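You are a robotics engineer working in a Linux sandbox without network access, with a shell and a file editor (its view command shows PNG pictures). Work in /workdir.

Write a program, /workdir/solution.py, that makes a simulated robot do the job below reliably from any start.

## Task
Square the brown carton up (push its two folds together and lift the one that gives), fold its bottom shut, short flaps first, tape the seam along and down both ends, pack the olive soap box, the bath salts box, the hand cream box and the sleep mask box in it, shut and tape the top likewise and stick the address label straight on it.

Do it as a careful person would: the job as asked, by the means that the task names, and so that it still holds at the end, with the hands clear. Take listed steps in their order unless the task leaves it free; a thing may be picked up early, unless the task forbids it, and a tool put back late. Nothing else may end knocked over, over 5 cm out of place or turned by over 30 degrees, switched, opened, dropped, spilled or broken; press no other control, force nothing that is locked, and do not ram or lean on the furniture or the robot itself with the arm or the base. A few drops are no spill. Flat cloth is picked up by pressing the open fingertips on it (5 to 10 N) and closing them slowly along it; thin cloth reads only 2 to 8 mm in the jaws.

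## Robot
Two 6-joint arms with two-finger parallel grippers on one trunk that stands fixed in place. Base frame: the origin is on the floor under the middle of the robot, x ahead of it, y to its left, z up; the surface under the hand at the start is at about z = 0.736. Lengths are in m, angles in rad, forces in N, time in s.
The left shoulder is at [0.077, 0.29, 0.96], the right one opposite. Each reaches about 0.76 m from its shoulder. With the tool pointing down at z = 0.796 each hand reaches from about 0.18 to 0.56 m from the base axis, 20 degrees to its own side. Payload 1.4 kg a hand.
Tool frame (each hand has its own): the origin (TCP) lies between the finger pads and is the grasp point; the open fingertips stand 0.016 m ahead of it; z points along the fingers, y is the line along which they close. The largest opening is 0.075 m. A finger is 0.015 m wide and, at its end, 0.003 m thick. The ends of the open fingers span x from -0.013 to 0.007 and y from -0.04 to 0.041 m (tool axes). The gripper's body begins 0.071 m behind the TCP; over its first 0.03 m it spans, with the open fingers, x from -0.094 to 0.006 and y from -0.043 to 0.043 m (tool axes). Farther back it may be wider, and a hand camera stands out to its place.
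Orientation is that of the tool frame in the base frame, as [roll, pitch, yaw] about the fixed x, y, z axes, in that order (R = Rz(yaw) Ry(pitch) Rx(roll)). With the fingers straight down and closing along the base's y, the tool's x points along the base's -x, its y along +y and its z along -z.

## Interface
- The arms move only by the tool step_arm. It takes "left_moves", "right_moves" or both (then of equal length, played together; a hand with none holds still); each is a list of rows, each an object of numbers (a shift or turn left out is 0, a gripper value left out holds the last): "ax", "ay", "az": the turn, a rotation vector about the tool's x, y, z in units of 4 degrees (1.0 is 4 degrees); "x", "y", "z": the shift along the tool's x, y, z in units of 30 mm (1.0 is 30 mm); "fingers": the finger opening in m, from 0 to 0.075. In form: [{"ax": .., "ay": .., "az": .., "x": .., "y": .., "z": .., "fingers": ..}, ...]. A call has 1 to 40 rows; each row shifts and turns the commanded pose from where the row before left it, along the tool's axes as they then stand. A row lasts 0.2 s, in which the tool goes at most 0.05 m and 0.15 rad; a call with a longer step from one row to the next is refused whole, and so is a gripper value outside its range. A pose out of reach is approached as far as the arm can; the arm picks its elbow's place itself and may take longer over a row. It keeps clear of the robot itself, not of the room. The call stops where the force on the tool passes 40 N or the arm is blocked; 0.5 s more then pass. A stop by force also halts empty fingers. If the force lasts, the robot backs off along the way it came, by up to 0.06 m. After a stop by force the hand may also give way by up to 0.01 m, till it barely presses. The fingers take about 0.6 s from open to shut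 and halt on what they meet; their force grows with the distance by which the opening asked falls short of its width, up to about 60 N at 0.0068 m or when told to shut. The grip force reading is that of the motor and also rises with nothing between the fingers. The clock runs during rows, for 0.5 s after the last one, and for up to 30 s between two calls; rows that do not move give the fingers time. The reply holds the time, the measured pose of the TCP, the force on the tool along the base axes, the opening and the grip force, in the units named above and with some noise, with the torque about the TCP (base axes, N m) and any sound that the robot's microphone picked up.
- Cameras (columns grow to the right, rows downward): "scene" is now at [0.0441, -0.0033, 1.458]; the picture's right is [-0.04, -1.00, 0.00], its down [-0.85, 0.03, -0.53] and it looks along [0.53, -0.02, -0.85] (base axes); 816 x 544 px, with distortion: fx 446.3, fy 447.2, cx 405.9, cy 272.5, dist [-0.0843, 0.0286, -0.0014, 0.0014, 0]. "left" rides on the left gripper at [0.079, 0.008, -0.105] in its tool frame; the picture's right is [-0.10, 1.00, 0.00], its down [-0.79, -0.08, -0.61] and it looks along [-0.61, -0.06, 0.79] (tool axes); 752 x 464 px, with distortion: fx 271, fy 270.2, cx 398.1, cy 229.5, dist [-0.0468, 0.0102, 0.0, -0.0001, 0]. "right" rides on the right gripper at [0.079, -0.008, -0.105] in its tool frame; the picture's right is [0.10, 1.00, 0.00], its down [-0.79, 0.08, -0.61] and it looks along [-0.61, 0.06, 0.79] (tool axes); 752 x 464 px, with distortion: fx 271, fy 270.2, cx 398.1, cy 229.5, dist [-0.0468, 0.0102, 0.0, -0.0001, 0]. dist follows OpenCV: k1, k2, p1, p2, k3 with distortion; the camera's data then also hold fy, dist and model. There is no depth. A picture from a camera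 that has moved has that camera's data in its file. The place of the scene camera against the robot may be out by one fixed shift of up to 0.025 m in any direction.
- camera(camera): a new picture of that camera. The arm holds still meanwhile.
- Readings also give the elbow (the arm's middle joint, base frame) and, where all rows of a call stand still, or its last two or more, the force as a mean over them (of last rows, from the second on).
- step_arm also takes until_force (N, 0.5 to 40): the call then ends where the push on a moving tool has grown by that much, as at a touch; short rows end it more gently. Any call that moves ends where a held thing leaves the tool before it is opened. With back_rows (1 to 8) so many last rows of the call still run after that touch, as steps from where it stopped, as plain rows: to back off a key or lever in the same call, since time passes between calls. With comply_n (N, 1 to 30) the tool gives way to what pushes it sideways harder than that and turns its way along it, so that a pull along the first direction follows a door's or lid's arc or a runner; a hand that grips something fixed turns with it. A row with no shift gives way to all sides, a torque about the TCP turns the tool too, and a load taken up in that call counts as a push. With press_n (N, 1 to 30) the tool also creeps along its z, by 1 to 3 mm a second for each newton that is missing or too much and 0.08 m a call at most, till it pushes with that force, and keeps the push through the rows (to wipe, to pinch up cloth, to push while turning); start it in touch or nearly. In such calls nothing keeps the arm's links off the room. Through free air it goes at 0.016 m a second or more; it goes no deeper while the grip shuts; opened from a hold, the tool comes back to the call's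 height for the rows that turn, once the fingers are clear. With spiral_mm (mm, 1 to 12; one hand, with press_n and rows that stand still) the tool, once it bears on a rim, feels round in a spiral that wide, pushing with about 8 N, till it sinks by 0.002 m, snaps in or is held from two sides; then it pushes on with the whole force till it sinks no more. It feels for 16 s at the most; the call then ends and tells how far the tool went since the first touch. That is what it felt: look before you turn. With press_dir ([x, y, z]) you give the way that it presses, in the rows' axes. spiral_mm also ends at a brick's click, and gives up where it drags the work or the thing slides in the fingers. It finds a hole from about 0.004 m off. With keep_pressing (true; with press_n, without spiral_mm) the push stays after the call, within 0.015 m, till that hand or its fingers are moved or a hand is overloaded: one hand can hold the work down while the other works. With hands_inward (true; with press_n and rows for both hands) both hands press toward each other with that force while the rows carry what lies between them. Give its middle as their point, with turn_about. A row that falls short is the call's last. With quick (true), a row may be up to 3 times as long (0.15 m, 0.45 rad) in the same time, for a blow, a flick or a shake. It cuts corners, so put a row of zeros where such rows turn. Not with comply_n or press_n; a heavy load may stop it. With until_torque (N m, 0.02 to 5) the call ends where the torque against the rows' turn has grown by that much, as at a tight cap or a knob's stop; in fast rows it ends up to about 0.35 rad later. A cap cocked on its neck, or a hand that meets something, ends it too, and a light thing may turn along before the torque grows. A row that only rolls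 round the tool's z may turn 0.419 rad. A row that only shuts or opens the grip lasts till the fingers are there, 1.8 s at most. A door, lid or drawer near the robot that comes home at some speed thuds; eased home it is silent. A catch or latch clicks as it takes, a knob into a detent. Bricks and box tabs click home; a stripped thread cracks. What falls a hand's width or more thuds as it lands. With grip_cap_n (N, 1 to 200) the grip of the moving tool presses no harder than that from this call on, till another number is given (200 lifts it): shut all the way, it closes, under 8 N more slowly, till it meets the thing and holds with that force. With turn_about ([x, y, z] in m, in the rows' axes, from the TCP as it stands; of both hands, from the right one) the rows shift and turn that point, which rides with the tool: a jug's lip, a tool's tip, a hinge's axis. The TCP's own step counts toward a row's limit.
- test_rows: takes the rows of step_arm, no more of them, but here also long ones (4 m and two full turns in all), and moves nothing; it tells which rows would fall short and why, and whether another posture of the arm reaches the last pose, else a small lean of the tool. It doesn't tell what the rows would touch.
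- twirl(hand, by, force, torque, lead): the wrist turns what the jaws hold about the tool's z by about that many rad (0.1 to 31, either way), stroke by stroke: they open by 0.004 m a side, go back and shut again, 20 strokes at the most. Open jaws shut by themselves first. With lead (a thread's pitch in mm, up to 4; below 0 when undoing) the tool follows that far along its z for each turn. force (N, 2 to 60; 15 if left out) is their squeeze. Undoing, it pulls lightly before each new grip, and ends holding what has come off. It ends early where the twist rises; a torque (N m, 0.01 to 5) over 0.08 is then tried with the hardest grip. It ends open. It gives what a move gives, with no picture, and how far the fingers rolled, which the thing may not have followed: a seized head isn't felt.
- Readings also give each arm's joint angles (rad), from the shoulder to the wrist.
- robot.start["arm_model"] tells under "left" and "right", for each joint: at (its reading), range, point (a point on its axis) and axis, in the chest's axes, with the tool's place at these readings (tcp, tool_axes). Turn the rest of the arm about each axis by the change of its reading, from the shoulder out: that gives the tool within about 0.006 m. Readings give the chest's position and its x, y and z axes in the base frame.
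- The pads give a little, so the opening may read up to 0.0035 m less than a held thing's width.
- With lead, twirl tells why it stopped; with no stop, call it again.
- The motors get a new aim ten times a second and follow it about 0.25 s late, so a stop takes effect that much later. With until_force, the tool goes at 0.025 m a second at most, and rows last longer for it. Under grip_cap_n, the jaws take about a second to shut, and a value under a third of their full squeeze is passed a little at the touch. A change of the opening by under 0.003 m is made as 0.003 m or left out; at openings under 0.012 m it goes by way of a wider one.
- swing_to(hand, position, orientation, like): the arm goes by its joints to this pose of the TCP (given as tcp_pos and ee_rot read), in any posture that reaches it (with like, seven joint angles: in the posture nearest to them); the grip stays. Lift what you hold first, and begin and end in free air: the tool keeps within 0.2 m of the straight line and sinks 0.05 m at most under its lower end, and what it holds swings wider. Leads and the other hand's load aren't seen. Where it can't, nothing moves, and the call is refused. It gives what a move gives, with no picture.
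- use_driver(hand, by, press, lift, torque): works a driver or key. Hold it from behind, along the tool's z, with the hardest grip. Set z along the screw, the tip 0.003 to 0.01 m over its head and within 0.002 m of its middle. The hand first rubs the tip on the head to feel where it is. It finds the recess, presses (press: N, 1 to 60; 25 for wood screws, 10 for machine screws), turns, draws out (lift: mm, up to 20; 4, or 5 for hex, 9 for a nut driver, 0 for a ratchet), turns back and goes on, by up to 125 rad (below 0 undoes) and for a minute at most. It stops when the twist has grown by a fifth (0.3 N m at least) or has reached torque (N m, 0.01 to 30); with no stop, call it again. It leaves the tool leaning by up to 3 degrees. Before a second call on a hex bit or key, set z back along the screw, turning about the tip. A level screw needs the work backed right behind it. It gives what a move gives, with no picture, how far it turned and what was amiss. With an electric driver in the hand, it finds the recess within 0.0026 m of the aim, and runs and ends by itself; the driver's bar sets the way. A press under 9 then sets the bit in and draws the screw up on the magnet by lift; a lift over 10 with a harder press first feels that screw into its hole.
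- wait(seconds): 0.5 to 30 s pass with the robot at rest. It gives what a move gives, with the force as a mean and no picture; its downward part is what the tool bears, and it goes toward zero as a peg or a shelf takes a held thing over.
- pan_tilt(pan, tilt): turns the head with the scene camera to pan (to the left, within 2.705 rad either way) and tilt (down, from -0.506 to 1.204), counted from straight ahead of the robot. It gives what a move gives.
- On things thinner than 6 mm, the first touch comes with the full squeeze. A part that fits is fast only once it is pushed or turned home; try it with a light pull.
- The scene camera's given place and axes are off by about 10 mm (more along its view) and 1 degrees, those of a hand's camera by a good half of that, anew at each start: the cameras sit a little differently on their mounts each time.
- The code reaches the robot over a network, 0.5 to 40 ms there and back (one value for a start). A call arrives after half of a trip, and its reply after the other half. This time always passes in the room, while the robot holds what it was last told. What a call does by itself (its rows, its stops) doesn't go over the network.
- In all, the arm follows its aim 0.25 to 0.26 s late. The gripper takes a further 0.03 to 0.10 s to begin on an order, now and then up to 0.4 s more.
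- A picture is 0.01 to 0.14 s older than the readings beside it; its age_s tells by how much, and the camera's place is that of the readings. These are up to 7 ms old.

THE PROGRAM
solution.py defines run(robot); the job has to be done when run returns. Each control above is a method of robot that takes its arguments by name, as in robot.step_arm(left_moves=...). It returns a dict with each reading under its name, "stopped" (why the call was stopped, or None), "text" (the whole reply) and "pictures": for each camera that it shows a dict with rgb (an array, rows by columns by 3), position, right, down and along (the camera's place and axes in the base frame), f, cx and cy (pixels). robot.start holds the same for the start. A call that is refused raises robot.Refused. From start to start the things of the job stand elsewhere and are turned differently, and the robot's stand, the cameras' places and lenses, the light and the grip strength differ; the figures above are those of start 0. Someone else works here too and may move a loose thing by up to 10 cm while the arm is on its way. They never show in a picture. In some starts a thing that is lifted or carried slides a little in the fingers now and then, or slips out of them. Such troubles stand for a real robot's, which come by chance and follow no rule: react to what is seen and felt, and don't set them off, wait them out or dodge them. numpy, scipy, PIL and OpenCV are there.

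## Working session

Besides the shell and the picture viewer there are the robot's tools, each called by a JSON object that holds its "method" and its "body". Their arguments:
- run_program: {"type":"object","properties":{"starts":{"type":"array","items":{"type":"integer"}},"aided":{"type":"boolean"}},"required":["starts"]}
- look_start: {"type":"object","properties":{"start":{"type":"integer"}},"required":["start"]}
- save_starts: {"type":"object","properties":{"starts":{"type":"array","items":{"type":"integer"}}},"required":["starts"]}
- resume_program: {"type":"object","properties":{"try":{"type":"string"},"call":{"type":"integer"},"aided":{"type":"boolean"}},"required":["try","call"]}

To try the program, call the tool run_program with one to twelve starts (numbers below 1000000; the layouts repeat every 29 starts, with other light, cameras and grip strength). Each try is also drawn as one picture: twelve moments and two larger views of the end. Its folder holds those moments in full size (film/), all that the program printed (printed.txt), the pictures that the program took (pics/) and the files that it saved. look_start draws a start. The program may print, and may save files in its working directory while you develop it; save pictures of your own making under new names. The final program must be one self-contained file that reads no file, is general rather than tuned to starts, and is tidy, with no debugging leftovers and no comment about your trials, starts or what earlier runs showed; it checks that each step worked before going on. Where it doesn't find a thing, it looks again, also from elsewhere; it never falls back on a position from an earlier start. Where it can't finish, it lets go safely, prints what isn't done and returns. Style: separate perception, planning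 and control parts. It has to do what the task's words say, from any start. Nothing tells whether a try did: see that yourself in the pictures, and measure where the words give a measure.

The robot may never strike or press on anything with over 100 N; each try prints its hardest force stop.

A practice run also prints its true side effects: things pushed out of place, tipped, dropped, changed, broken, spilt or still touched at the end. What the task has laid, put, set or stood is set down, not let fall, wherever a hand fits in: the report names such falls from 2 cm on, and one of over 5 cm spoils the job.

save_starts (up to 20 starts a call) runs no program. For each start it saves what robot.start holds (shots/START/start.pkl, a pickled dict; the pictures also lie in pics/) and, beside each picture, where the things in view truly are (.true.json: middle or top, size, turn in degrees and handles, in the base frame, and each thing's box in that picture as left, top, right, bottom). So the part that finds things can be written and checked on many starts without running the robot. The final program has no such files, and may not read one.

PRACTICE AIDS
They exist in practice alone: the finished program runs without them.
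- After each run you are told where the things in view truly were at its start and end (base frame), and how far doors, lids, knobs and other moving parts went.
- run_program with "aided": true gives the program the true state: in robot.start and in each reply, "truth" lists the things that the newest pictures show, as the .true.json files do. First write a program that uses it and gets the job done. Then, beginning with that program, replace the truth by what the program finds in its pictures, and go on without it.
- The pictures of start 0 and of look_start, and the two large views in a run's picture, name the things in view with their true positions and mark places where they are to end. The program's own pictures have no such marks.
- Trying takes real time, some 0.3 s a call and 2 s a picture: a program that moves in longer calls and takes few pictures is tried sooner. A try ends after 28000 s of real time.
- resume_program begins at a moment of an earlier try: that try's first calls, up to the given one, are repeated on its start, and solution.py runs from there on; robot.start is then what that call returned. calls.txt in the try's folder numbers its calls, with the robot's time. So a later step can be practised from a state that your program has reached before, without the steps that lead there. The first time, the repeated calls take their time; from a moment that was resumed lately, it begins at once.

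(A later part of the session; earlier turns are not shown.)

```bash
cd /workdir && sed -n 42,92p src/05_things.py && cat src/50_plan.py src/55_rehearse.py src/70_perform.py
```

```text
        return compose(self.wall(wall), ((LONG_HINGE, SHORT_HINGE)[wall % 2] * R[:, 2], R @ rot_x(-angle)))

    def panels(self, but=()):
        """The walls, the upper flaps and the lower flaps, as boxes: pose and half sizes. `but` leaves out upper flaps."""
        if not self._panels:
            halves = [vec((LONG, SHORT)[wall % 2] / 2, BOARD / 2, (LONG_HINGE, SHORT_HINGE)[wall % 2]) for wall in range(4)]
            self._panels = [(self.wall(wall), halves[wall]) for wall in range(4)] + [
                (backed(self.flap(wall, end), -FLAP / 2), vec(halves[wall][0] - INSET, BOARD / 2, FLAP / 2))
                for end in (UPPER, LOWER) for wall in range(4)]
        return [panel for index, panel in enumerate(self._panels) if index - 4 not in but]

    def bounds(self):
        """The box round it all."""
        points = local(self.pose, np.vstack([corners(panel) for panel in self.panels()]))
        return (place(self.pose, (points.max(0) + points.min(0)) / 2), self.pose[1]), np.ptp(points, axis=0) / 2

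    def footing(self, height):
        """The level pose under its middle."""
        return vec(*self.pose[0][:2], height), rot_z(heading(self.pose[1][:, 0]))

    def stands(self):
        return self.pose[1][2, 2] > 0.9

    def shut(self, end):
        return self.flaps[end, list(SIDES)].min() > rad(78)

    def at(self, pose):
        return Carton(pose, self.angle, self.flaps)

    def moved(self, source, target):
        """The carton moved so that a frame that is fixed to it comes from one pose to another."""
        return self.at(compose(target, compose(invert(source), self.pose)))

    def folded(self, walls, degrees):
        """The carton with some upper flaps at other angles."""
        flaps = self.flaps.copy()
        flaps[UPPER, list(walls)] = rad(degrees)
        return Carton(self.pose, self.angle, flaps)

    def inverted(self):
        """The same carton, described with its other end as the upper one."""
        return Carton((self.pose[0], self.pose[1] @ rot_x(np.pi)), np.pi - self.angle, self.flaps[::-1, [FAR, RIGHT, NEAR, LEFT]])


def lying(flat, angle):
    """The carton opened by an angle from flat, still on the same long wall."""
    return Carton(compose(flat, (vec(np.cos(angle) - 1, 0.0, np.sin(angle)) * SHORT / 2 + BOARD * UP, rot_x(SQUARE))), angle)


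def flat_of(carton):
    """The pose that the lying carton has when it is flat."""


# ======================================================================================
# Planning: what is in the way, and ways round it
# ======================================================================================

TRUNK = [((vec(*middle), np.eye(3)), vec(*half)) for middle, half in (
    ((-0.1, 0.0, 0.6), (0.267, 0.53, 0.305)), ((-0.03, 0.0, 1.2), (0.09, 0.07, 0.3)), ((0.0, 0.0, 1.45), (0.13, 0.12, 0.12)))]


def box_gaps(boxes, centres):
    """The distance of each point from each box, below 0 inside; boxes by points."""
    middles, axes, halves = boxes
    beyond = np.abs((centres[None] - middles[:, None]) @ axes) - halves[:, None]
    return norm(np.maximum(beyond, 0), axis=2) + np.minimum(beyond.max(2), 0)


def filling(halves, radius):
    """Balls (x, y, z, radius) that fill a box round the origin."""
    axes = [np.linspace(-half, half, 1 + int(np.ceil(half / max(0.8 * radius, 0.01)))) for half in np.maximum(np.subtract(halves, radius), 0)]
    return np.array(list(itertools.product(*axes, [radius])))


def between(a, b):
    """By how much two arms' balls are farther apart than the robot's guard demands."""
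    return (cdist(a[0], b[0]) - b[1] - a[1][:, None]).min() - 0.018


class Space:
    """The room that the arms have: between the table, the robot itself and the things, given as boxes."""

    def __init__(self, rig, table, boxes, **widths):
        self.arm, self.load, self.table, self.things, self.boxes = rig.arm, rig.load, table, boxes, stacked(TRUNK + boxes)
        self.columns = stacked(TRUNK + [(pose, half + UP) for pose, half in boxes])
        self.widths = {hand: max(widths.get(hand, 0.0), rig.width(hand)) for hand in HANDS}
        self.resting = {hand: self.balls(hand, rig.joints(hand)) for hand in HANDS}

    def balls(self, hand, q):
        return self.arm[hand].balls(q, self.widths[hand], self.load[hand])

    def clearance(self, centres, radii, sideways=False):
        """The least distance of some balls to the things and the trunk."""
        return (np.minimum(self.table.clearance(centres), box_gaps(self.columns if sideways else self.boxes, centres).min(0)) - radii).min()

    def elbow_room(self, hand, centres, radii):
        """How far a hand is from its own upper arm and shoulder."""
        shoulder = self.arm[hand].shoulder
        return (cdist(centres[:-14], np.vstack([centres[-5:], shoulder, shoulder - 0.05 * UP])).min(1) - radii[:-14]).min() - 0.058

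    def gap(self, hand, q):
        """The least distance of an arm to anything."""
        centres, radii = balls = self.balls(hand, q)
        return min(self.clearance(*balls), self.elbow_room(hand, *balls), (centres[:, 2] - radii).min() - self.table.height,
                   between(balls, self.resting[OTHER[hand]]))

    def route(self, hand, start, goal, margin=0.02):
        """Joint angles to pass on the way from start to goal, found by growing two random trees; None if there is none."""
        gap = partial(self.gap, hand)
        ends = [(q, min(margin, gap(q)) - 0.002) for q in (start, goal)]

        def reach(a, b):
            """How far it is free from a toward b, as a fraction."""
            count = 1 + int(np.abs((b - a) * (1, 1, 1, 0.6, 0.5, 0.4)).max() / 0.035)
            for k in range(1, count + 1):
                q = a + (b - a) * k / count
                if gap(q) < min(margin, *(least + 0.03 * norm(q - end) for end, least in ends)):
                    return (k - 1) / count
            return 1.0

        if reach(start, goal) == 1:
            return [goal]
        rng, trees = np.random.default_rng(0), [[[start]], [[goal]]]
        low, high = JOINT_MIN + self.arm[hand].offset + 0.03, JOINT_MAX + self.arm[hand].offset - 0.03
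        low[2] = 0.45
        for attempt in range(600):
            target = np.clip(rng.normal(start + (goal - start) * rng.random(), 0.25 + attempt / 300), low, high)
            for tree in trees[::1 - 2 * (attempt % 2)]:
                branch = min(tree, key=lambda branch: norm(branch[-1] - target))
                part = reach(branch[-1], target)
                if part == 0:
                    break
                target = branch[-1] + (target - branch[-1]) * part
                tree.append(branch + [target])
            if part == 1:
                stops = trees[0][-1] + trees[1][-1][-2::-1]
                stops = [a + (b - a) * t for a, b in zip(stops, stops[1:]) for t in (0, 1 / 3, 2 / 3)] + [goal]
                way = [0]
                while way[-1] < len(stops) - 1:
                    way.append(next((k for k in range(len(stops) - 1, way[-1] + 1, -1)
                                     if reach(stops[way[-1]], stops[k]) == 1), way[-1] + 1))
                return [stops[k] for k in way[1:]]
        return None

    def viewpoints(self, hand, target, count, distances=(0.28, 0.48), margin=0.06):
        """Joint angles, as unlike each other as can be, at which a hand's camera sees a point beside its own fingers."""
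        rng, good = np.random.default_rng(1), []
        eye, along, down = vec(0.079, 0.008 * SIDE[hand], -0.105), vec(-0.61, -0.06 * SIDE[hand], 0.79), vec(-0.79, 0.0, -0.61)
        for _ in range(6000):
            R = tool(rng.uniform(-130, 130), rng.uniform(-10, 60), rng.uniform(-70, 70))
            sight = R @ unit(along + rng.uniform(-0.5, -0.2) * down + rng.uniform(-0.4, 0.4) * Y)
            pose = holding(target - rng.uniform(*distances) * sight, R, eye)
            if sight[2] < -0.5 and self.arm[hand].slack(pose) > 0.12:
                q = self.arm[hand].joints(pose)
                if self.gap(hand, q) > margin:
                    good.append(q)
                    if len(good) == 15 * count:
                        break
        chosen = good[:1]
        while len(chosen) < min(count, len(good)):
            chosen.append(good[cdist(good, chosen).min(1).argmax()])
        return chosen

    def free_places(self, wish, spread, balls, feet, margin):
        """Level poses on the table, the nearest to a wish first, in which a thing's balls are clear of the others."""
        for z in sorted(np.random.default_rng(2).normal(0, 1, (1500, 3)), key=norm):
            pose = wish[0] + (*(z[:2] * spread[:2]), 0.0), rot_z(z[2] * spread[2]) @ wish[1]
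            if self.table.inset(place(pose, feet)).min() > 0.012 and self.clearance(place(pose, balls[:, :3]), balls[:, 3], True) > margin:
                yield pose


# ======================================================================================
# Planning: rehearsing a manoeuvre to find its free choices
# ======================================================================================
# A manoeuvre is a function of an actor, `do`. It is played many times on a Rehearsal, which only notes how much room
# the arms have, and then once on a Performance, which moves the robot.

WATCH = {"left": (vec(0.42, 0.21, 1.22), tool(-52, 66, 72)), "right": (vec(0.34, -0.51, 1.05), tool(30, 64, 204))}
ROOMY, TIGHT = 0.012, 0.004     # the room that is aimed at, and that which will do


class Actor:
    """What a manoeuvre tells about its circumstances, and the choices that were made for it."""

    def __init__(self, chosen):
        self.chosen, self.asked, self.work = chosen, Counter(), []

    def key(self, bounds):
        self.asked[bounds] += 1
        return bounds + (self.asked[bounds],)

    def choose(self, low, usual, high):
        """A number that the planner may pick."""
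        return self.chosen.get(self.key((low, usual, high)), usual)

    def among(self, boxes):
        """Name the boxes of the work: the fingertips and loads may touch them, and the hands come close."""
        self.work = list(boxes)

    def ahead(self, manoeuvre, *arguments):
        """Name a manoeuvre that is to follow, and must be left room."""

    def mind(self, *eases):
        """Name further distances that must be kept above 0."""

    def fit_in(self, pose, balls, feet=()):
        """Name a pose of the work in which its balls must be clear of the things and its feet on the table."""


class Rehearsal(Actor):
    """Plays a manoeuvre in the mind. `seen` holds what its first looks showed; what came before them is done with."""

    def __init__(self, space, chosen, seen, memory):
        super().__init__(chosen)
        self.space, self.seen, self.memory = space, list(seen), memory
        self.free, self.eases, self.own_count = [], [], None
        self.poses, self.widths, self.loads = dict(WATCH), dict.fromkeys(HANDS, 0.0), dict.fromkeys(HANDS, Load())
        self.among([])

    def key(self, bounds):
        key = super().key(bounds)
        self.free += [key] * (not self.seen)
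        return key

    def among(self, boxes):
        self.work = stacked(list(boxes) or TRUNK)
        self.work_key = hash(b"".join(part.tobytes() for part in self.work))

    def see(self, sense, expected, *details):
        return self.seen.pop(0) if self.seen else expected

    def ahead(self, manoeuvre, *arguments):
        self.own_count, self.poses = self.own_count or len(self.eases), dict(WATCH)
        manoeuvre(self, *arguments)

    def room(self, hand, pose):
        """The room of an arm at a pose in several respects, and its balls there and at the commanded pose."""
        width, load, push = self.widths[hand], self.loads[hand], push_of(pose)
        key = hand, width, self.work_key, hash(b"".join(part.tobytes() for part in (*pose, load.balls)))
        if key not in self.memory:
            arm, held = self.space.arm[hand], len(load.balls)
            q, short = arm.inverse(pose)
            centres, radii = balls = commanded = arm.balls(q, width, load)
            if push.any():
                q = q + arm.strain(q, load, push)
                commanded = arm.balls(q, width)
            allowed = np.full(len(radii), ROOMY - TIGHT)
            allowed[:held + 2 * len(FINGER_BALLS)] = [ROOMY] * held + 2 * [1.0 if z > -0.02 else ROOMY for z in FINGER_BALLS[:, 2]]
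            gaps = (self.space.clearance(*balls), self.space.elbow_room(hand, *balls),
                    (centres[:, 2] - radii + allowed).min() - self.space.table.height, (box_gaps(self.work, centres) - radii + allowed).min())
            self.memory[key] = np.append(0.1 * arm.margins(q, short), gaps), balls, commanded
        return self.memory[key]

    def reach(self, poses, parts=1):
        """Note the least room on the way to some poses, tried at so many points."""
        eases = []
        for part in range(0 if self.seen else parts, 0, -1):
            now = {hand: pose if part == parts else blend(self.poses[hand], pose, part / parts) for hand, pose in poses.items()}
            rooms = {hand: self.room(hand, pose) for hand, pose in {**self.poses, **now}.items()}
            apartness = min(between(rooms["left"][k], rooms["right"][k]) for k in (1, 2))
            eases.append(np.concatenate([rooms[hand][0] for hand in poses] + [[apartness]]))
        self.eases += [np.min(eases, 0)] if eases else []
        self.poses.update(poses)

    def mind(self, *eases):
        self.eases += [] if self.seen else [vec(*eases)]

    def fit_in(self, pose, balls, feet=()):
        pose = above(pose, self.space.table.height + 0.02 - pose[0][2]) if len(feet) else pose
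        self.mind(self.space.clearance(place(pose, balls[:, :3]), balls[:, 3], sideways=len(feet) > 0),
                  *self.space.table.inset(place(pose, np.reshape(feet, (-1, 3)))))

    def travel(self, fingers=None, **poses):
        for hand, pose in poses.items():
            self.widths[hand] = self.widths[hand] if fingers is None else fingers
            self.reach({hand: pose})

    def rest(self, *hands):
        self.poses.update({hand: WATCH[hand] for hand in hands})

    def move(self, step, fingers=None, hold=0, steer=(), settle=(), **ways):
        self.widths.update(fingers or {})
        ways = {hand: way if isinstance(way, list) else [way] for hand, way in ways.items()}
        for leg in range(max(map(len, ways.values()))):
            poses = {hand: way[min(leg, len(way) - 1)] for hand, way in ways.items()}
            self.reach(poses, 1 + int(max(norm(pose[0] - self.poses[hand][0]) for hand, pose in poses.items()) / 0.055))

    def grip(self, **openings):
        self.move(0.0, openings, **{hand: self.poses[hand] for hand in openings})

    def take(self, hand, thickness, load=Load(), most=200):
        self.widths[hand], self.loads[hand] = thickness, load

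    def bear(self, hand, load):
        self.loads[hand] = load

    def withdraw(self, hand, way):
        self.move(0.0, **{hand: way})

    def release(self, hand, by):
        self.loads[hand] = Load()
        self.grip(**{hand: min(self.widths[hand] + by, OPEN)})


class Plan:
    """A manoeuvre with the choices that give it the most room."""

    def __init__(self, space, manoeuvre):
        self.space, self.manoeuvre, self.chosen, self.seen, self.memory = space, manoeuvre, {}, [], {}

    def within(self, space):
        """The same plan among other things."""
        plan = Plan(space, self.manoeuvre)
        plan.chosen = dict(self.chosen)
        return plan

    def rehearse(self, chosen=()):
        rehearsal = Rehearsal(self.space, {**self.chosen, **dict(chosen)}, self.seen, self.memory)
        self.manoeuvre(rehearsal)
        return rehearsal

    def ease(self, with_following=True):
        """The least room in what is left to do; below 0 it fails."""
        rehearsal = self.rehearse()
        return min((eases.min() for eases in rehearsal.eases[:None if with_following else rehearsal.own_count]), default=ROOMY)

    def improve(self, attempt=0, rounds=25):
        """Improve the choices that are still open: from those so far or, after the first attempt, from random ones."""
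        keys = self.rehearse().free
        if not keys:
            return
        low, usual, high = np.array(keys)[:, :3].T

        def shortfalls(z):
            x = low + (z - 1) * (high - low)
            eases = np.concatenate(self.rehearse(zip(keys, x)).eases)
            return np.append((np.maximum(ROOMY - eases, 0) + 4 * np.maximum(TIGHT - eases, 0)) / ROOMY, (x - usual) / (high - low))

        now = 1 + np.clip((vec(*(self.chosen.get(key, key[1]) for key in keys)) - low) / (high - low), 0.01, 0.99)
        start = np.clip(now + np.random.default_rng(attempt).normal(0, 0.25 * min(attempt, 1), len(keys)), 1.01, 1.99)
        fit = least_squares(shortfalls, start, bounds=(1, 2), diff_step=0.003, ftol=0.01, xtol=0.001, max_nfev=rounds)
        if 2 * fit.cost < np.sum(shortfalls(now) ** 2):
            self.chosen.update(zip(keys, low + (fit.x - 1) * (high - low)))
        self.memory.clear()


def best_plan(space, manoeuvres, attempts=3):
    """The plan for the first of some manoeuvres that has room enough, else for that with the most."""
    plans = [Plan(space, manoeuvre) for manoeuvre in manoeuvres]
    for attempt, plan in itertools.product(range(attempts), plans):
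        if plan.ease() < ROOMY:
            plan.improve(attempt)
        if plan.ease() > TIGHT / 2:
            return plan
    return max(plans, key=Plan.ease)


# ======================================================================================
# Control: performing a planned manoeuvre
# ======================================================================================

def go(rig, table, boxes, hand, goal, fingers=None, margins=(0.025, 0.008)):
    """Bring an arm to some joint angles, round the things."""
    fingers = {} if fingers is None or abs(fingers - rig.width(hand)) < 0.002 else {hand: fingers}
    space, start = Space(rig, table, boxes, **fingers), rig.arm[hand].joints(rig.aim[hand])
    if fingers or np.abs(goal - start).max() > 0.001:
        way = next(filter(None, (space.route(hand, start, goal, margin) for margin in margins)), None)
        if way is None:
            raise Unfinished("the %s arm has no free way" % hand)
        rig.trim[hand] = np.zeros(6)
        rig.sweep(fingers=fingers, **{hand: way})


class Performance(Actor):
    """Plays a planned manoeuvre on the robot, and plans the rest anew after each look."""

    def __init__(self, rig, senses, plan):
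        super().__init__(plan.chosen)
        self.rig, self.senses, self.plan = rig, senses, plan

    def see(self, sense, expected, *details):
        self.plan.seen.append(getattr(self.senses, sense)(expected, *details))
        if self.plan.ease() < TIGHT:
            self.plan.improve()
        if self.plan.ease(with_following=False) < -ROOMY:
            raise Unfinished("the work has moved out of reach")
        return self.plan.seen[-1]

    def go(self, hand, pose, fingers=None):
        go(self.rig, self.plan.space.table, self.plan.space.things + self.work, hand, self.rig.arm[hand].joints(pose), fingers)

    def travel(self, fingers=None, **poses):
        """Bring the hands through free air to poses, one after the other."""
        for hand, pose in poses.items():
            self.go(hand, pose, fingers)
        self.rig.settle(*poses)

    def rest(self, *hands):
        for hand in hands:
            self.go(hand, WATCH[hand], 0.0)

    def move(self, step, fingers=None, hold=0, steer=(), settle=(), **ways):
        """Move in straight lines, by `step` a row. Then the hands in `steer` or `settle` make up for their lag."""
        self.rig.move(step, fingers, hold, **ways)
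        for hand in ways:
            if self.rig.load[hand].source and self.rig.width(hand) < 0.0002:
                raise Unfinished("the %s hand has lost its hold" % hand)
            if norm(self.rig.lag(hand)) > 0.035:
                raise Unfinished("the %s hand has slipped or is caught" % hand)
        self.rig.settle(*settle)
        for hand in steer:
            self.rig.steer(hand)

    def withdraw(self, hand, way):
        """Move up along the part of a way that lies above the hand."""
        self.rig.move(0.015, **{hand: [pose for pose in way[:-1] if pose[0][2] > self.rig.pose(hand)[0][2]] + way[-1:]})

    def grip(self, **openings):
        self.rig.grip(**openings)

    def take(self, hand, thickness, load=Load(), most=200):
        """Shut a hand on something that thick."""
        self.rig.grip(most, **{hand: 0.0})
        if not max(0.4 * thickness, thickness - 0.012, 0.0002) < self.rig.width(hand) < 1.2 * thickness + 0.005:
            raise Unfinished("the %s hand has missed its grip" % hand)
        self.bear(hand, load)

    def bear(self, hand, load):
        """Say what a shut hand holds."""
        self.rig.load[hand] = load._replace(source=self.rig.load[hand].source or self.rig.aim[hand][:2])

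    def release(self, hand, by):
        self.rig.load[hand], self.rig.trim[hand] = Load(), self.rig.trim[hand] * (self.rig.load[hand].weight < 2)
        self.rig.grip(**{hand: self.rig.width(hand) + by})
```

```bash
cd /workdir && cat src/60_moves.py
```

```text
# ======================================================================================
# Planning: the manoeuvres
# ======================================================================================
# In this part the angles of hands, flaps and the gun are in degrees, and forces in N.

FLAT_BALLS = filling(FLAT_HALF + 0.002, 0.025)
CARTON_BALLS, HANGING_BALLS = filling((0.122, 0.092, 0.0), 0.03), filling((0.15, 0.085, LONG_HINGE + FLAP), 0.03)
FEET = CORNERS[::2] * (0.1, 0.07, 0.0)


def slanting(frame, along, across=0.0, roll=0.0):
    """The tool rotation that points down, leaning toward a frame's x and y; unrolled, it closes along that y."""
    return frame[1] @ rot_x(rad(across)) @ tool(0, along, roll)


def touching(frame, point, R, force=(0.0, 0.0, 0.0), at=TIP):
    """The tool pose that brings the fingertips to a point of a frame, and pushes with a force in its axes."""
    return pushing(holding(place(frame, point), R, at), frame[1] @ force)


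def spot(do, height, *yaws):
    """A level pose between the arms, for the carton."""
    return vec(do.choose(0.3, 0.42, 0.62), do.choose(-0.32, -0.16, 0.0), height), rot_z(rad(do.choose(*yaws)))


def load_of(grip, balls, weight, centre=(0.0, 0.0, 0.0), point=None):
    """The load of a hand whose pose is `grip` in the frame of the thing that it holds."""
    return Load(np.column_stack([local(grip, balls[:, :3]), balls[:, 3]]), weight, local(grip, centre), TIP if point is None else local(grip, point))


def slide(do, carton, box, way):
    """Slide the carton through some poses under two fingertips on its top. Its box is given as pose and top corner."""
    pose, (length, width, height) = box
    points = {hand: vec(-SIDE[hand] * do.choose(0.2, 0.65, 0.85) * length, do.choose(-0.7, 0.0, 0.7) * width, height) for hand in HANDS}
    R = {hand: tool(do.choose(-110, -15 - 45 * SIDE[hand], 80), do.choose(0, 20, 50), do.choose(-90, 0, 90)) for hand in HANDS}

    def tips(pose, lift, force, before=None):
        do.among([(pose, box[1])])
        drag = {hand: 0.4 * level(place(pose, points[hand]) - place(before, points[hand]) + 1e-6) if before else 0 * UP for hand in HANDS}
        return {hand: pushing(touching(pose, points[hand] + lift * UP, R[hand]), force * (drag[hand] - UP)) for hand in HANDS}

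    do.mind(*(0.05 * (R[hand][2, 0] + 0.4 * abs(R[hand][2, 1]) + 0.25) for hand in HANDS))   # the tips' camera side is slippery
    do.travel(0.0, **tips(pose, 0.025, 0))
    do.see("carton", carton)
    for force in (0, 4):
        do.move(0.012, **tips(pose, 0, force))
    for before, pose in zip([pose] + way, way):
        do.move(0.012, **tips(before, 0, 4, blend(before, pose, -0.1)))
        do.move(0.012, **tips(pose, 0, 4, before))
    for lift in (0, 0.03):
        do.move(0.012, **tips(pose, lift, 0))


# ---- Squaring the carton up

def shift_flat(do, carton, following):
    """Slide the flat carton to where a manoeuvre can follow."""
    flat = flat_of(carton)
    goal = spot(do, flat[0][2], -120, -90, -60)
    bulge = vec(do.choose(-0.1, 0.0, 0.1), do.choose(-0.1, 0.0, 0.1), 0.0)
    way = [shifted(blend(flat, goal, t)[:2], 4 * t * (1 - t) * bulge) for t in np.linspace(0, 1, 6)[1:]]
    for pose in way:
        do.fit_in(pose, FLAT_BALLS, FEET * 0.6)
    slide(do, carton, (flat, FLAT_HALF * (1, 1, 1.6)), way)
    do.ahead(following, carton.moved(flat, goal))
    return carton.moved(flat, goal)


def open_up(do, carton, drop):
    """Push the flat carton's folds together and lift the right one until the walls stand; gives it as it then lies.

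    It gives only if the pushes meet the seams of its folds. So the left fingertips stand on the table, and the right hand
    leans and rests its idle finger on the carton, with the other one lower by `drop`."""
    flat, across = flat_of(carton), {hand: do.choose(-10, 0, 35) for hand in HANDS}
    leans = {"left": [13, 13] + [do.choose(23, 26, 32)] * 2 + [32],
             "right": [deg(drop / 0.022 / np.cos(rad(across["right"])))] + [do.choose(18, 20, 30)] * 4}
    opening, offset = {"left": 0.0, "right": 0.022}, dict.fromkeys(HANDS, np.zeros(3))

    def tip(hand, x, z=0.001, force=(0, 0, 0), angle=0.0):
        R = slanting(flat, SIDE[hand] * np.interp(angle, (0, 7, 9, 40, 75), leans[hand]), across[hand], -90)
        return shifted(touching(flat, (x, 0.0, z), R, force, TIP - opening[hand] / 2 * Y), offset[hand])

    def lift(angle, radius, force):
        x, _, z = vec((LONG - SHORT) / 2, 0.0, BOARD) + rot_y(-rad(angle)) @ (radius, 0.0, -0.008 * angle / 88)
        push = -force * unit((x + FLAT_HALF[0], 0.0, z - BOARD))
        do.among(lying(flat, rad(angle)).panels()[LEFT::4] if angle > 70 else [])
        do.move(0.008, left=tip("left", -0.192, force=(-push[0], 0, -2.5 - force / 15), angle=angle), right=tip("right", x, z, push, angle))
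        return x, z

    def slack():
        lags = do.see("lags", dict.fromkeys(HANDS, np.zeros(3)))
        return (lags["right"] - lags["left"]) @ flat[1][:, 0]

    do.among([(above(flat, BOARD), vec(*FLAT_HALF[:2], BOARD))])
    do.fit_in(flat, np.zeros((1, 4)), [(-0.225, -0.02, 0.0), (0.19, -0.02, 0.0)])
    do.travel(opening["left"], left=tip("left", -0.2, 0.045))
    do.travel(0.034, right=tip("right", 0.19, 0.04))
    flat = flat_of(do.see("carton", carton))
    do.move(0.015, settle=HANDS, left=tip("left", -0.2, 0.025), right=tip("right", 0.19, 0.02))
    do.move(0.006, left=tip("left", -0.2, force=(0, 0, -3)), right=tip("right", 0.19, BOARD, (0, 0, -3.5)))
    do.grip(right=opening["right"])
    offset = do.see("lags", offset)
    offset = {**offset, "right": offset["right"] + flat[1][:, 0] * ((offset["left"] - offset["right"]) @ flat[1][:, 0])}
    flat = shifted(flat, -0.008 * flat[1][:, 0])
    do.move(0.004, left=tip("left", -0.192, force=(0, 0, -3)), right=tip("right", 0.189, BOARD, (-2, 0, -3)))
    do.move(0.004, left=tip("left", -0.192, force=(10, 0, -4)), right=tip("right", 0.19, BOARD, (-10, 0, -2)))
    lift(3, SHORT, 10)
    lift(7, SHORT, 10)
    before = slack()
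    for stage in ((9, SHORT, 22), (15, SHORT, 22), (28, SHORT, 10)):
        lift(*stage)
    if slack() > before + 0.005:
        lift(2, SHORT, 10)
        do.move(0.008, left=[tip("left", -0.192), tip("left", -0.21, 0.045)], right=[tip("right", 0.19, BOARD), tip("right", 0.2, 0.04)])
        return lying(flat, carton.angle)
    for stage in ((40, 0.159, 4), (60, 0.158, 3), (75, 0.15, 2), (90, 0.148, 1.5)):
        x, z = lift(*stage)
    do.among([])
    do.move(0.012, right=[tip("right", x + 0.02, z + 0.02, angle=90), tip("right", x + 0.125, z + 0.02, angle=90)])
    do.move(0.02, left=[tip("left", -0.205, 0.02, angle=90), tip("left", -0.215, 0.1, angle=90)])
    carton = lying(flat, rad(26))
    do.ahead(lift_and_shear, carton, {hand: flap_grip(do, hand) for hand in HANDS})
    return carton


def flap_grip(do, hand):
    """A hand's pose in the frame of the short flap that it holds by the free edge."""
    along = do.choose(-0.045, -0.03, 0.03) if hand == "left" else do.choose(-0.035, 0.0, 0.03)
    return vec(along, 0.0, FLAP - 0.022), tool(0, do.choose(-30, 0, 30), 180 * (hand == "left"))


def lift_and_shear(do, carton, grips):
    """Lift the lying carton by its short flaps, and shear it past square so that it will stay nearly square."""
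    own = grips["left"][0], rot_x(rad(do.choose(64, 73, 78)) - carton.angle) @ grips["left"][1]
    outward = carton.pose[1][:, 2]
    do.among(carton.panels())
    do.travel(0.05, left=shifted(compose(carton.flap(LEFT), own), 0.025 * outward + 0.005 * UP))
    carton = do.see("carton", carton)
    first = compose(carton.flap(LEFT), own)
    do.among(carton.panels(but=[LEFT]))
    do.move(0.015, settle=["left"], left=first)
    do.grip(left=0.028)
    do.among([])
    do.move(0.01, {"left": 0.0}, left=shifted(first, 0.04 * UP - 0.005 * outward))
    do.take("left", BOARD, Load(weight=0.5))

    middle = vec(do.choose(0.4, 0.46, 0.52), do.choose(-0.12, 0.0, 0.08), carton.wall(NEAR)[0][2] + do.choose(0.24, 0.27, 0.34))
    aloft = middle, rot_z(rad(do.choose(-20, 0, 20))) @ rot_y(-rad(do.choose(40, 55, 65))) @ rot_z(-SQUARE)
    held = Carton(aloft, rad(do.choose(38, 50, 65))).flap(LEFT)
    hanging = Carton(aloft, rad(62)).folded([LEFT], -17)
    lifted = compose(above(first, 0.22), invert(grips["left"]))
    for t in (0.6, 1.0):
        hanging = hanging.moved(hanging.flap(LEFT), blend(lifted, held, t))
        do.fit_in(hanging.pose, HANGING_BALLS)
    do.move(0.02, settle=["left"], left=[above(first, 0.22), compose(held, grips["left"])])
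    hanging = do.see("hanging", hanging)

    second = compose(hanging.flap(RIGHT), grips["right"])
    do.among(hanging.panels())
    do.travel(0.06, right=backed(second, 0.055))
    do.move(0.015, settle=["right"], right=second)
    do.take("right", BOARD)
    do.among([])
    for angle, hold in ((70, 0), (100, 0), (134, 70), (82, 0)):
        carton = Carton(aloft, rad(angle))
        do.move(0.015, hold=hold, **{hand: compose(carton.flap(END_WALL[hand]), grips[hand]) for hand in HANDS})
    return carton


def stand_up(do, carton):
    """Square the lying carton up in the air, and stand it on its lower flaps."""
    grips, height = {hand: flap_grip(do, hand) for hand in HANDS}, carton.wall(NEAR)[0][2] - BOARD / 2
    aloft = lift_and_shear(do, carton, grips)
    do.release("left", 0.04)
    do.move(0.02, left=backed(compose(aloft.flap(LEFT), grips["left"]), 0.06))
    do.among(aloft.panels())
    do.rest("left")
    do.among([])
    carton = Carton(spot(do, height + LONG_HINGE + FLAP, -110, -88, -65), aloft.angle)
    do.fit_in(carton.pose, CARTON_BALLS, FEET)
    do.fit_in(blend(aloft.pose, above(carton.pose, 0.07), 0.6), HANGING_BALLS)
    carried, down = (compose(carton.flap(RIGHT, UPPER, rad(angle)), grips["right"]) for angle in (-12, -4))
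    do.move(0.02, settle=["right"], right=[above(carried, 0.07), above(carried, 0.025)])
    do.move(0.008, right=[carried, pushing(down, -1.5 * UP)])
    do.release("right", 0.03)
    do.move(0.02, right=backed(down, 0.06))
    do.ahead(lock, carton)
    return carton


def on_flap(carton, hand, angle, along, R, force):
    """The pose in which a hand pushes its short flap shut with its fingertips."""
    return touching(carton.flap(END_WALL[hand], UPPER, rad(angle)), (along, -BOARD / 2, 0.055), R, force * Y)


def lock(do, carton):
    """Tuck the upper short flaps between the long ones, one after the other, which keeps the carton square."""
    grip = vec(do.choose(-0.03, 0.0, 0.02), 0.0, FLAP - 0.022), tool(0, do.choose(-30, 0, 35))
    R = {hand: slanting(carton.pose, SIDE[hand] * do.choose(25, 32, 50), do.choose(0, 25, 40), -90) for hand in HANDS}
    along = {hand: SIDE[hand] * do.choose(0.0, 0.015, 0.035) for hand in HANDS}

    def tip(hand, angle, force):
        return on_flap(carton, hand, angle, along[hand], R[hand], force)

    def bearing(pose, other, share):
        return pushing(pose, push_of(pose) - share * push_of(other) * (1, 1, 0))

    do.among(carton.panels())
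    do.travel(0.04, right=backed(compose(carton.flap(RIGHT), grip), 0.055))
    do.travel(0.0, left=tip("left", deg(carton.flaps[UPPER, LEFT]) - 30, 0))
    carton = do.see("carton", carton)
    do.among(carton.panels(but=ENDS))
    do.move(0.015, right=compose(carton.flap(RIGHT), grip))
    do.take("right", BOARD)
    carton = do.see("carton", carton)
    first = deg(carton.flaps[UPPER])
    do.move(0.01, left=tip("left", first[LEFT], 0))
    stages = ((20, 3), (40, 4), (60, 4), (80, 4), (100, 4))
    for angle, force in ((first[LEFT] + 5, 1),) + stages:
        held = compose(carton.flap(RIGHT), grip)
        do.move(0.008, left=tip("left", angle, force), right=bearing(held, tip("left", angle, force), 1.0))
        carton = Carton(carton.pose, SQUARE, carton.flaps)
        do.among(carton.panels(but=ENDS))
    do.release("right", 0.03)
    do.move(0.02, right=backed(held, 0.055))
    do.among(carton.panels(but=[LEFT]))
    do.travel(0.0, right=tip("right", first[RIGHT] - 25, 0))
    do.among(carton.panels(but=ENDS))
    for angle, force in ((first[RIGHT], 0),) + stages:
        do.move(0.008, right=tip("right", angle, force), left=bearing(tip("left", 100, 4), tip("right", angle, force), 0.6))
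    do.move(0.012, **{hand: [tip(hand, angle, 0) for angle in (75, 50, 25)] for hand in HANDS})
    do.ahead(fold_flaps, carton.folded(ENDS, 50))
    return carton.folded(ENDS, 50)


# ---- Folding

def fold_short_flaps(do, carton, deepest):
    """Bend the short flaps in beyond level, so that they stay nearly level."""
    R = {hand: slanting(carton.pose, SIDE[hand] * do.choose(28, 35, 55), do.choose(-15, 0, 30), 90 - 90 * SIDE[hand]) for hand in HANDS}
    first = deg(carton.flaps[UPPER, list(ENDS)].min()) - 22

    def tips(angles, force):
        return {hand: [on_flap(carton, hand, angle, 0.02, R[hand], force) for angle in angles] for hand in HANDS}

    do.among(carton.panels())
    do.travel(0.0, **{hand: way[0] for hand, way in tips([first], 0).items()})
    carton = do.see("carton", carton)
    do.among(carton.panels(but=ENDS))
    do.move(0.012, hold=6, **tips(np.linspace(first + 20, deepest, 7), 4))
    do.move(0.02, **tips(np.linspace(deepest - 15, 40, 4), 0))
    return carton.folded(ENDS, 80)


def long_flap_grip(carton, hand, tilt, angle, force=0.0):
    """The pose in which a hand holds its long flap by the corner at its own end of the carton."""
    grip = vec(-0.1, 0.0, 0.07), tool(0, 90 - tilt, 90 - 90 * SIDE[hand])
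    return pushing(compose(carton.flap(SIDE_WALL[hand], UPPER, rad(angle)), grip), -force * UP)


def fold_flaps(do, carton, deepest=135):
    """Fold the upper flaps, the short ones first. The left hand ends holding the near flap, which stands half open."""
    tilt = {"left": do.choose(10, 25, 45), "right": do.choose(25, 45, 65)}

    def grip(hand, angle, force=0.0):
        return long_flap_grip(carton, hand, tilt[hand], angle, force)

    def seize(hand, twist):
        angle = deg(carton.flaps[UPPER, SIDE_WALL[hand]])
        R = grip(hand, angle + twist)[1]
        do.travel(0.04, **{hand: (backed(grip(hand, angle), 0.05)[0], R)})
        do.among(carton.panels(but=ENDS + (SIDE_WALL[hand],)))
        do.move(0.015, **{hand: (grip(hand, angle)[0], R)})
        do.take(hand, BOARD)
        do.move(0.02, **{hand: [grip(hand, angle, 2) for angle in np.linspace(angle + 10, 45, 3)]})

    if carton.flaps[UPPER, list(SIDES)].max() < rad(15):
        carton = do.see("carton", fold_short_flaps(do, carton, deepest))
        do.among(carton.panels())
        R = slanting(carton.pose, -do.choose(22, 30, 38), do.choose(-10, 0, 25))
        do.travel(right=touching(carton.pose, (-0.05, 0.03, SHORT_HINGE + 0.05), R))
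        do.among(carton.panels(but=ENDS))
        do.move(0.012, right=touching(carton.pose, (-0.05, 0.03, SHORT_HINGE - 0.02), R, -3 * UP))
        seize("left", do.choose(-15, 0, 20))
        do.move(0.02, right=touching(carton.pose, (-0.02, 0.035, SHORT_HINGE + 0.1), R))
    else:
        do.among(carton.panels())
        seize("left", 0)
    carton = do.see("carton", carton.folded([NEAR], 45))
    do.among(carton.panels())
    seize("right", do.choose(0, 15, 25))
    do.among([])
    do.move(0.02, hold=8, **{hand: [grip(hand, angle, 3) for angle in (62, 80)] for hand in HANDS})
    do.move(0.02, **{hand: [grip(hand, angle) for angle in (62, 42)] for hand in HANDS})
    do.release("right", 0.03)
    do.move(0.02, right=backed(grip("right", 42), 0.06))
    return carton.folded(SIDES, 42), tilt["left"]


def draw(do, carton, tilt, following):
    """Draw the carton by its near flap, which the left hand holds, to where a manoeuvre can follow."""
    do.among([])
    goal = spot(do, carton.pose[0][2], -80, -55, -30)
    way = [carton.at(blend(carton.pose, goal, t)[:2]) for t in np.linspace(0, 1, 4)]
    for carton in way[1:]:
        do.fit_in(carton.pose, CARTON_BALLS, FEET)
    grips = [long_flap_grip(carton, "left", tilt, 42) for carton in way]
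    do.move(0.015, left=[above(grip, 0.004) for grip in grips] + grips[-1:])
    do.release("left", 0.03)
    do.move(0.02, left=backed(grips[-1], 0.05))
    do.ahead(following, carton)
    return carton


def fold(do, carton, deepest):
    carton, tilt = fold_flaps(do, carton, deepest)
    do.among(carton.panels())
    do.rest("right")
    return draw(do, carton, tilt, lambda do, carton: run_tape(do, carton, taping_grip(do)))


# ---- Taping

def gun_load(grip):
    return load_of(grip, GUN_BALLS, GUN_WEIGHT, GUN_CENTRE, ROLLER)


def take_gun(do, gun, grip, around=()):
    do.among(within_frame(gun, GUN_BOXES) + list(around))
    do.travel(0.06, right=above(compose(gun, grip), 0.07))
    gun = do.see("gun", gun)
    do.among(within_frame(gun, GUN_BOXES) + list(around))
    do.move(0.015, settle=["right"], right=[above(compose(gun, grip), 0.06), compose(gun, grip)])
    do.take("right", 2 * HANDLE[1][1], gun_load(grip))
    do.among(around)
    return gun


def lay_gun(do, gun, grip, around=()):
    do.move(0.012, right=compose(gun, grip))
    do.release("right", 0.035)
    do.among(within_frame(gun, GUN_BOXES) + list(around))
    do.move(0.025, right=above(compose(gun, grip), 0.07))


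def move_gun(do, gun, goal):
    """Lay the gun in another pose near by."""
    grip = vec(-0.075, HANDLE[0][0][1], -0.003), tool(0, do.choose(-5, 5, 40))
    gun, lift = take_gun(do, gun, grip), do.choose(0.01, 0.015, 0.1)
    do.move(0.012, right=[above(compose(blend(gun, goal, t), grip), lift) for t in (0.0, 0.5, 1.0)])
    lay_gun(do, goal, grip)
    return goal


def taping_grip(do):
    """The right hand's pose on the gun for taping; the wrist reaches it only if the gun lies well turned to the left."""
    return vec(-0.06, HANDLE[0][0][1], -0.003), tool(180, do.choose(-20, 0, 25))


def tape(do, carton, gun):
    grip = taping_grip(do)
    gun = take_gun(do, gun, grip, carton.panels())
    do.move(0.025, right=above(compose(gun, grip), 0.08))
    carton, grip = run_tape(do, carton, grip)
    do.travel(right=above(compose(gun, grip), 0.05))
    lay_gun(do, gun, grip, carton.panels())
    return carton


def run_tape(do, carton, grip):
    """Press the long flaps shut and tape up the right end, along the seam and down the left end, where the blade cuts."""
    wall, top = END + 0.0125, TOP + 0.0125

    def roller(x, z, elevation, force=(0.0, 0.0, 0.0)):
        pose = holding((x, 0.0, z), rot_y(rad(elevation)) @ rot_x(SQUARE), ROLLER)
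        return pushing(compose(compose(carton.pose, pose), grip), carton.pose[1] @ force)

    def roll(*where, **left):
        do.move(0.008, steer=["right"], right=roller(*where), **left)

    rising, falling = do.choose(100, 108, 114), do.choose(34, 40, 43)
    do.among(carton.panels())
    do.bear("right", gun_load(grip))
    do.travel(right=roller(wall + 0.035, 0.01, rising))
    grip = do.see("gun_grip", grip)
    do.bear("right", gun_load(grip))

    press = partial(touching, carton.pose, R=slanting(carton.pose, do.choose(35, 45, 60)))
    do.travel(OPEN, left=press((-0.075, 0.0, TOP + 0.08)))
    do.see("carton", carton)
    do.among(carton.panels(but=ENDS + SIDES))
    do.move(0.012, left=press((-0.075, 0.0, TOP + 0.04), force=(0, 0, -5)))
    do.move(0.012, {"left": 0.035}, left=press((-0.075, 0.0, TOP), force=(0, 0, -12)))
    carton = do.see("carton", carton.folded(ENDS + SIDES, 90))
    do.among(carton.panels())

    do.move(0.015, settle=["right"], right=roller(wall + 0.012, -0.003, rising))
    roll(wall, -0.003, rising, -5 * X, left=press((-0.075, 0.0, TOP), force=(3, 0, -12)))
    roll(wall, 0.022, rising, -5 * X)
    roll(wall, 0.042, rising, -4 * X)
    roll(wall, top + 0.004, 104, left=press((-0.075, 0.0, TOP), force=(0, 0, -12)))
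    roll(0.097, top + 0.004, 100)
    roll(0.097, top, 98, -7 * UP)
    roll(0.06, top, 90, -7 * UP)

    do.move(0.025, left=press((-0.115, 0.0, TOP + 0.05)))
    R = carton.pose[1] @ tool(do.choose(-90, -35, 20), do.choose(20, 50, 62), do.choose(-100, -25, 50))
    steady = partial(touching, carton.pose, (do.choose(-0.09, -0.06, 0.05), do.choose(0.05, 0.06, 0.066), TOP), R)
    do.travel(0.0, left=above(backed(steady(), 0.03), 0.01))
    for x in (0.02, -0.03, -0.07):
        roll(x, top, 80 + 200 * x, -7 * UP)
    do.move(0.012, left=[steady(), steady((0, 0, -12))])
    roll(-0.102, top, 62, -6 * UP)
    roll(-0.104, top + 0.002, 62)
    roll(-wall - 0.006, top + 0.002, 55)
    roll(-wall - 0.006, 0.04, falling)
    for z, elevation in ((0.04, falling), (0.018, falling), (-0.003, falling), (-0.003, 52), (-0.003, 62)):
        roll(-wall, z, elevation, 4.5 * X, left=steady((-3, 0, -12)))
    roll(-wall - 0.03, -0.003, 60, left=steady((0, 0, -10)))
    do.move(0.02, left=[steady(), above(backed(steady(), 0.03), 0.01)])
    do.rest("left")
    return carton, grip


# ---- Carrying the carton

def carry(do, carton, way, spins):
    """Pinch the carton's end walls between the closed fingertips, and lead the point between them through level or rolled poses."""
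    R = {hand: slanting((None, np.eye(3)), SIDE[hand] * do.choose(35, 50, 66), do.choose(*spins), do.choose(-105, -90, -75)) for hand in HANDS}

    def tips(pose, gap, force, down=0.0):
        return {hand: touching(pose, -SIDE[hand] * (END + gap) * X, pose[1] @ R[hand], SIDE[hand] * force * X - down * pose[1][2]) for hand in HANDS}

    do.among(carton.panels())
    do.travel(0.0, **tips(way[0], 0.025, 0))
    do.see("carton", carton)
    do.move(0.01, **tips(way[0], 0, 0))
    do.move(0.01, **tips(way[0], 0, 11))
    do.among([])
    for pose in way[1:-1]:
        do.move(0.015, **tips(pose, 0, 11, -0.5))
    for gap, force, down in ((0, 11, 1.5), (0, 0, 0), (0.025, 0, 0)):
        do.move(0.01, **tips(way[-1], gap, force, down))


def roll_over(do, carton, height, lifts):
    """Roll the carton a quarter turn away from the robot, at these heights over the table."""
    start = place(carton.pose, -0.012 * UP), rot_z(heading(carton.pose[1][:, 0]))
    goal = spot(do, height, -115, -88, -60)
    way = [compose(blend((vec(*start[0][:2], height), start[1]), goal, t), (lift * UP, rot_x(-rad(angle))))
           for t, angle, lift in zip((0.4, 1, 1, 1), (10, 45, 80, 88), lifts)]
    carry(do, carton, [start] + way, (35, 65, 95))
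    carton = carton.moved(start, compose(goal, (lifts[-1] * UP, rot_x(-SQUARE))))
    do.fit_in(above(goal, 0.03), CARTON_BALLS, FEET)
    do.fit_in((place(carton.pose, -0.045 * UP), goal[1]), CARTON_BALLS, [(0.0, 0.05, 0.0)])
    return carton


def lay_down(do, carton, height):
    carton = roll_over(do, carton, height, (0.15, 0.155, 0.11, 0.084))
    do.ahead(roll_over, carton, height, (0.11, 0.118, 0.09, 0.0645))
    return carton


def set_upright(do, carton, height, following):
    carton = roll_over(do, carton, height, (0.11, 0.118, 0.09, 0.0645)).inverted()
    do.ahead(following, carton)
    return carton


def shift_shut(do, carton, following):
    """Slide the carton, whose upper end is shut, to where a manoeuvre can follow."""
    goal = spot(do, carton.pose[0][2], -115, -80, -35)
    way = [blend(carton.pose, goal, t)[:2] for t in (1 / 3, 2 / 3, 1)]
    for pose in way:
        do.fit_in(pose, CARTON_BALLS, FEET)
    slide(do, carton, (carton.pose, vec(END, SHORT / 2 + BOARD, TOP)), way)
    do.ahead(following, carton.at(goal))
    return carton.at(goal)


def shift_open(do, carton, following):
    """Carry the open carton to where a manoeuvre can follow."""
    start = above(carton.pose, 0.01)
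    goal = spot(do, start[0][2], -115, -80, -35)
    way = [blend(start, goal, t)[:2] for t in np.linspace(0, 1, 4)]
    carry(do, carton, [start] + [above(pose, 0.01) for pose in way] + [goal], (-10, 30, 80))
    for pose in way[1:]:
        do.fit_in(above(pose, -0.01), CARTON_BALLS, FEET)
    carton = carton.at(above(goal, -0.01))
    do.ahead(following, carton)
    return carton


# ---- Packing

QUARTERS = ((-1, 1), (1, 1), (-1, -1), (1, -1))
GENTLE = 14


def box_grip(do, half, *leans):
    """A hand's pose on one of the goods, which it holds across its width."""
    return holding((do.choose(-1, 0, 1) * (half[0] - 0.016), 0.0, max(half[2] - 0.024, 0.006 - half[2])), tool(0, do.choose(*leans)))


def pick_box(do, hand, name, box, grip, around):
    (pose, half), askew = box, compose((np.zeros(3), rot_x(rad(do.choose(-12, 0, 12)))), grip)
    do.among([box] + around)
    do.travel(min(2 * half[1] + 0.024, OPEN), **{hand: above(compose(pose, askew), 0.06)})
    pose = do.see("box", pose, name, half, hand)
    do.among([(pose, half)] + around)
    do.move(0.02, settle=[hand], **{hand: above(compose(pose, askew), 0.035)})
    do.move(0.012, **{hand: compose(pose, askew)})
    do.take(hand, 2 * half[1], load_of(grip, filling(half, 0.012), 1.0), GENTLE)
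    do.among(around)
    do.move(0.02, **{hand: above(compose(pose, askew), 0.05)})


def put_box(do, hand, box, grip, entry, carton, close=None):
    """Bring a box down from a height to its place, and let go of it. It may come down on an edge, and rock flat."""
    tilt = rad(do.choose(-26, 0, 26))
    pose = compose(box[0], compose(((0.003 + abs(tilt) * box[1][1]) * UP, rot_x(tilt)), grip))
    over = (pose[0] + (do.choose(-0.04, 0.0, 0.04), do.choose(-0.04, 0.0, 0.04), entry),
            turn(rad([do.choose(-25, 0, 25), do.choose(-25, 0, 25), 0.0])) @ pose[1])
    way = [(pose[0] + (over[0] - pose[0]) * (t * t, t * t, t), blend(pose, over, t * t)[1]) for t in (1.0, 0.75, 0.5, 0.3, 0.15)]
    do.among(carton.panels())
    do.travel(**{hand: over})
    if close:
        do.see("carton", carton)
        do.among(close)
    try:
        do.move(0.015, settle=[hand], **{hand: way[1:3]})
        do.move(0.01, **{hand: way[3:] + [pose]})
        do.release(hand, 0.011)
    finally:
        do.withdraw(hand, way[::-1])


def put_in(do, hand, half, grip, carton, quarter, packed):
    """Set a box down in a quarter of the carton; the far row goes close to its wall, so that the near one has room."""
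    x = half[0] + do.choose(0.003, 0.008, 0.015)
    y = SHORT / 2 - half[1] - do.choose(0.008, 0.011, 0.016) if quarter[1] > 0 else do.choose(-0.04, -0.03, -0.005)
    box = compose(carton.pose, (vec(quarter[0] * x, y, half[2] - SHORT_HINGE + BOARD / 2), rot_z(np.pi * (quarter[0] > 0)))), half
    walls = [(compose(pose, (-0.03 * Y, np.eye(3))), size + (0.0, 0.03, 0.0)) for pose, size in carton.panels()[:8]]
    do.mind(1.0, *(box_gaps(stacked([other]), corners(box)).min() - 0.003 for other in packed if local(carton.pose, other[0][0])[0] * quarter[0] > 0))
    put_box(do, hand, box, grip, 0.19, carton, walls + packed)
    return box


def try_packing(do, carton, halves, hand):
    """A rehearsal of packing boxes of these half sizes."""
    packed = []
    for half, quarter in zip(halves, QUARTERS):
        do.take(hand, 2 * half[1])
        packed.append(put_in(do, hand, half, box_grip(do, half, -30, -10, 20), carton, quarter, packed[:]))


def pack(do, carton, hand, name, box, packed):
    grip = box_grip(do, box[1], -30, -10, 20)
    pick_box(do, hand, name, box, grip, carton.panels())
    return put_in(do, hand, box[1], grip, carton, QUARTERS[len(packed)], packed)


def move_box(do, carton, hand, name, box, goal):
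    grip = box_grip(do, box[1], -30, 0, 50)
    pick_box(do, hand, name, box, grip, carton.panels())
    put_box(do, hand, (goal, box[1]), grip, 0.06, carton)
    return goal


# ---- Labelling

LABEL_LOAD = Load(np.array([(0.0, 0.0, 0.075, 0.05)]))


def pinch(label, hold, x, z, pitch):
    """The left hand's pose at the label's free end; `hold` is its turn and its offset across the label."""
    return compose(label, holding((x, hold[1], z), tool(hold[0], pitch, 90)))


def take_label(do, carton, label):
    """Peel the label off its feeder by its free end; gives the hold on it."""
    hold, pitch = (do.choose(-25, 0, 25), do.choose(-0.015, 0.0, 0.015)), do.choose(52, 65, 75)
    do.among(carton.panels() + within_frame(label, [FEEDER]))
    do.travel(0.036, left=pinch(label, hold, -0.075, 0.002, pitch))
    at = partial(pinch, do.see("label", label), hold, pitch=pitch)
    do.move(0.012, settle=["left"], left=[at(-0.07, -0.003), at(-0.039, -0.003)])
    do.take("left", 0.0)
    do.move(0.008, left=[at(-0.044, 0.017), at(-0.059, 0.057)])
    do.move(0.015, left=at(-0.099, 0.137))
    do.bear("left", LABEL_LOAD)
    do.ahead(lay_label, carton, hold)
    return hold


def lay_label(do, carton, hold):
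    """Lay the label on the near half of the top and dab it down; gives its pose."""
    pitch, lean = do.choose(52, 60, 66), do.choose(5, 25, 45)

    def goal():
        return compose(carton.pose, (vec(0.0, -0.037, TOP), np.eye(3)))

    def at(*points):
        return [pinch(goal(), hold, x, z, pitch) for x, z in points]

    def dabs(*places):
        R = slanting(goal(), -lean, 0, 180)
        return [touching(goal(), (x, 0.0, z), R, -force * UP) for x in places for z, force in ((0.014, 0), (0, 0), (0, 7), (0.014, 0))]

    do.among(carton.panels())
    do.bear("left", LABEL_LOAD)
    do.travel(0.045, right=above(dabs(0.12)[0], 0.035))
    do.travel(left=at((-0.013, 0.11))[0])
    carton = do.see("carton", carton)
    do.bear("left", Load())
    do.move(0.01, left=at((-0.013, 0.062), (-0.029, 0.04), (-0.038, 0.012)))
    do.move(0.015, right=dabs(0.04, 0.015)[:-1])
    do.release("left", 0.014)
    do.move(0.01, left=at((-0.075, 0.018), (-0.13, 0.06)))
    do.rest("left")
    do.move(0.015, right=dabs(0.015, -0.01, -0.03, -0.05)[3:])
    return goal()


# ---- Getting clear after a trouble

def back_off(do, poses):
    """Lift the hands from where they are."""
    do.move(0.015, **{hand: above(backed(pose, do.choose(0.0, 0.04, 0.06)), do.choose(0.0, 0.05, 0.06)) for hand, pose in poses.items()})


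def put_back(do, hand, source):
    do.travel(**{hand: above(source, 0.06)})
    do.move(0.012, **{hand: above(source, 0.002)})
    do.release(hand, 0.03)
```

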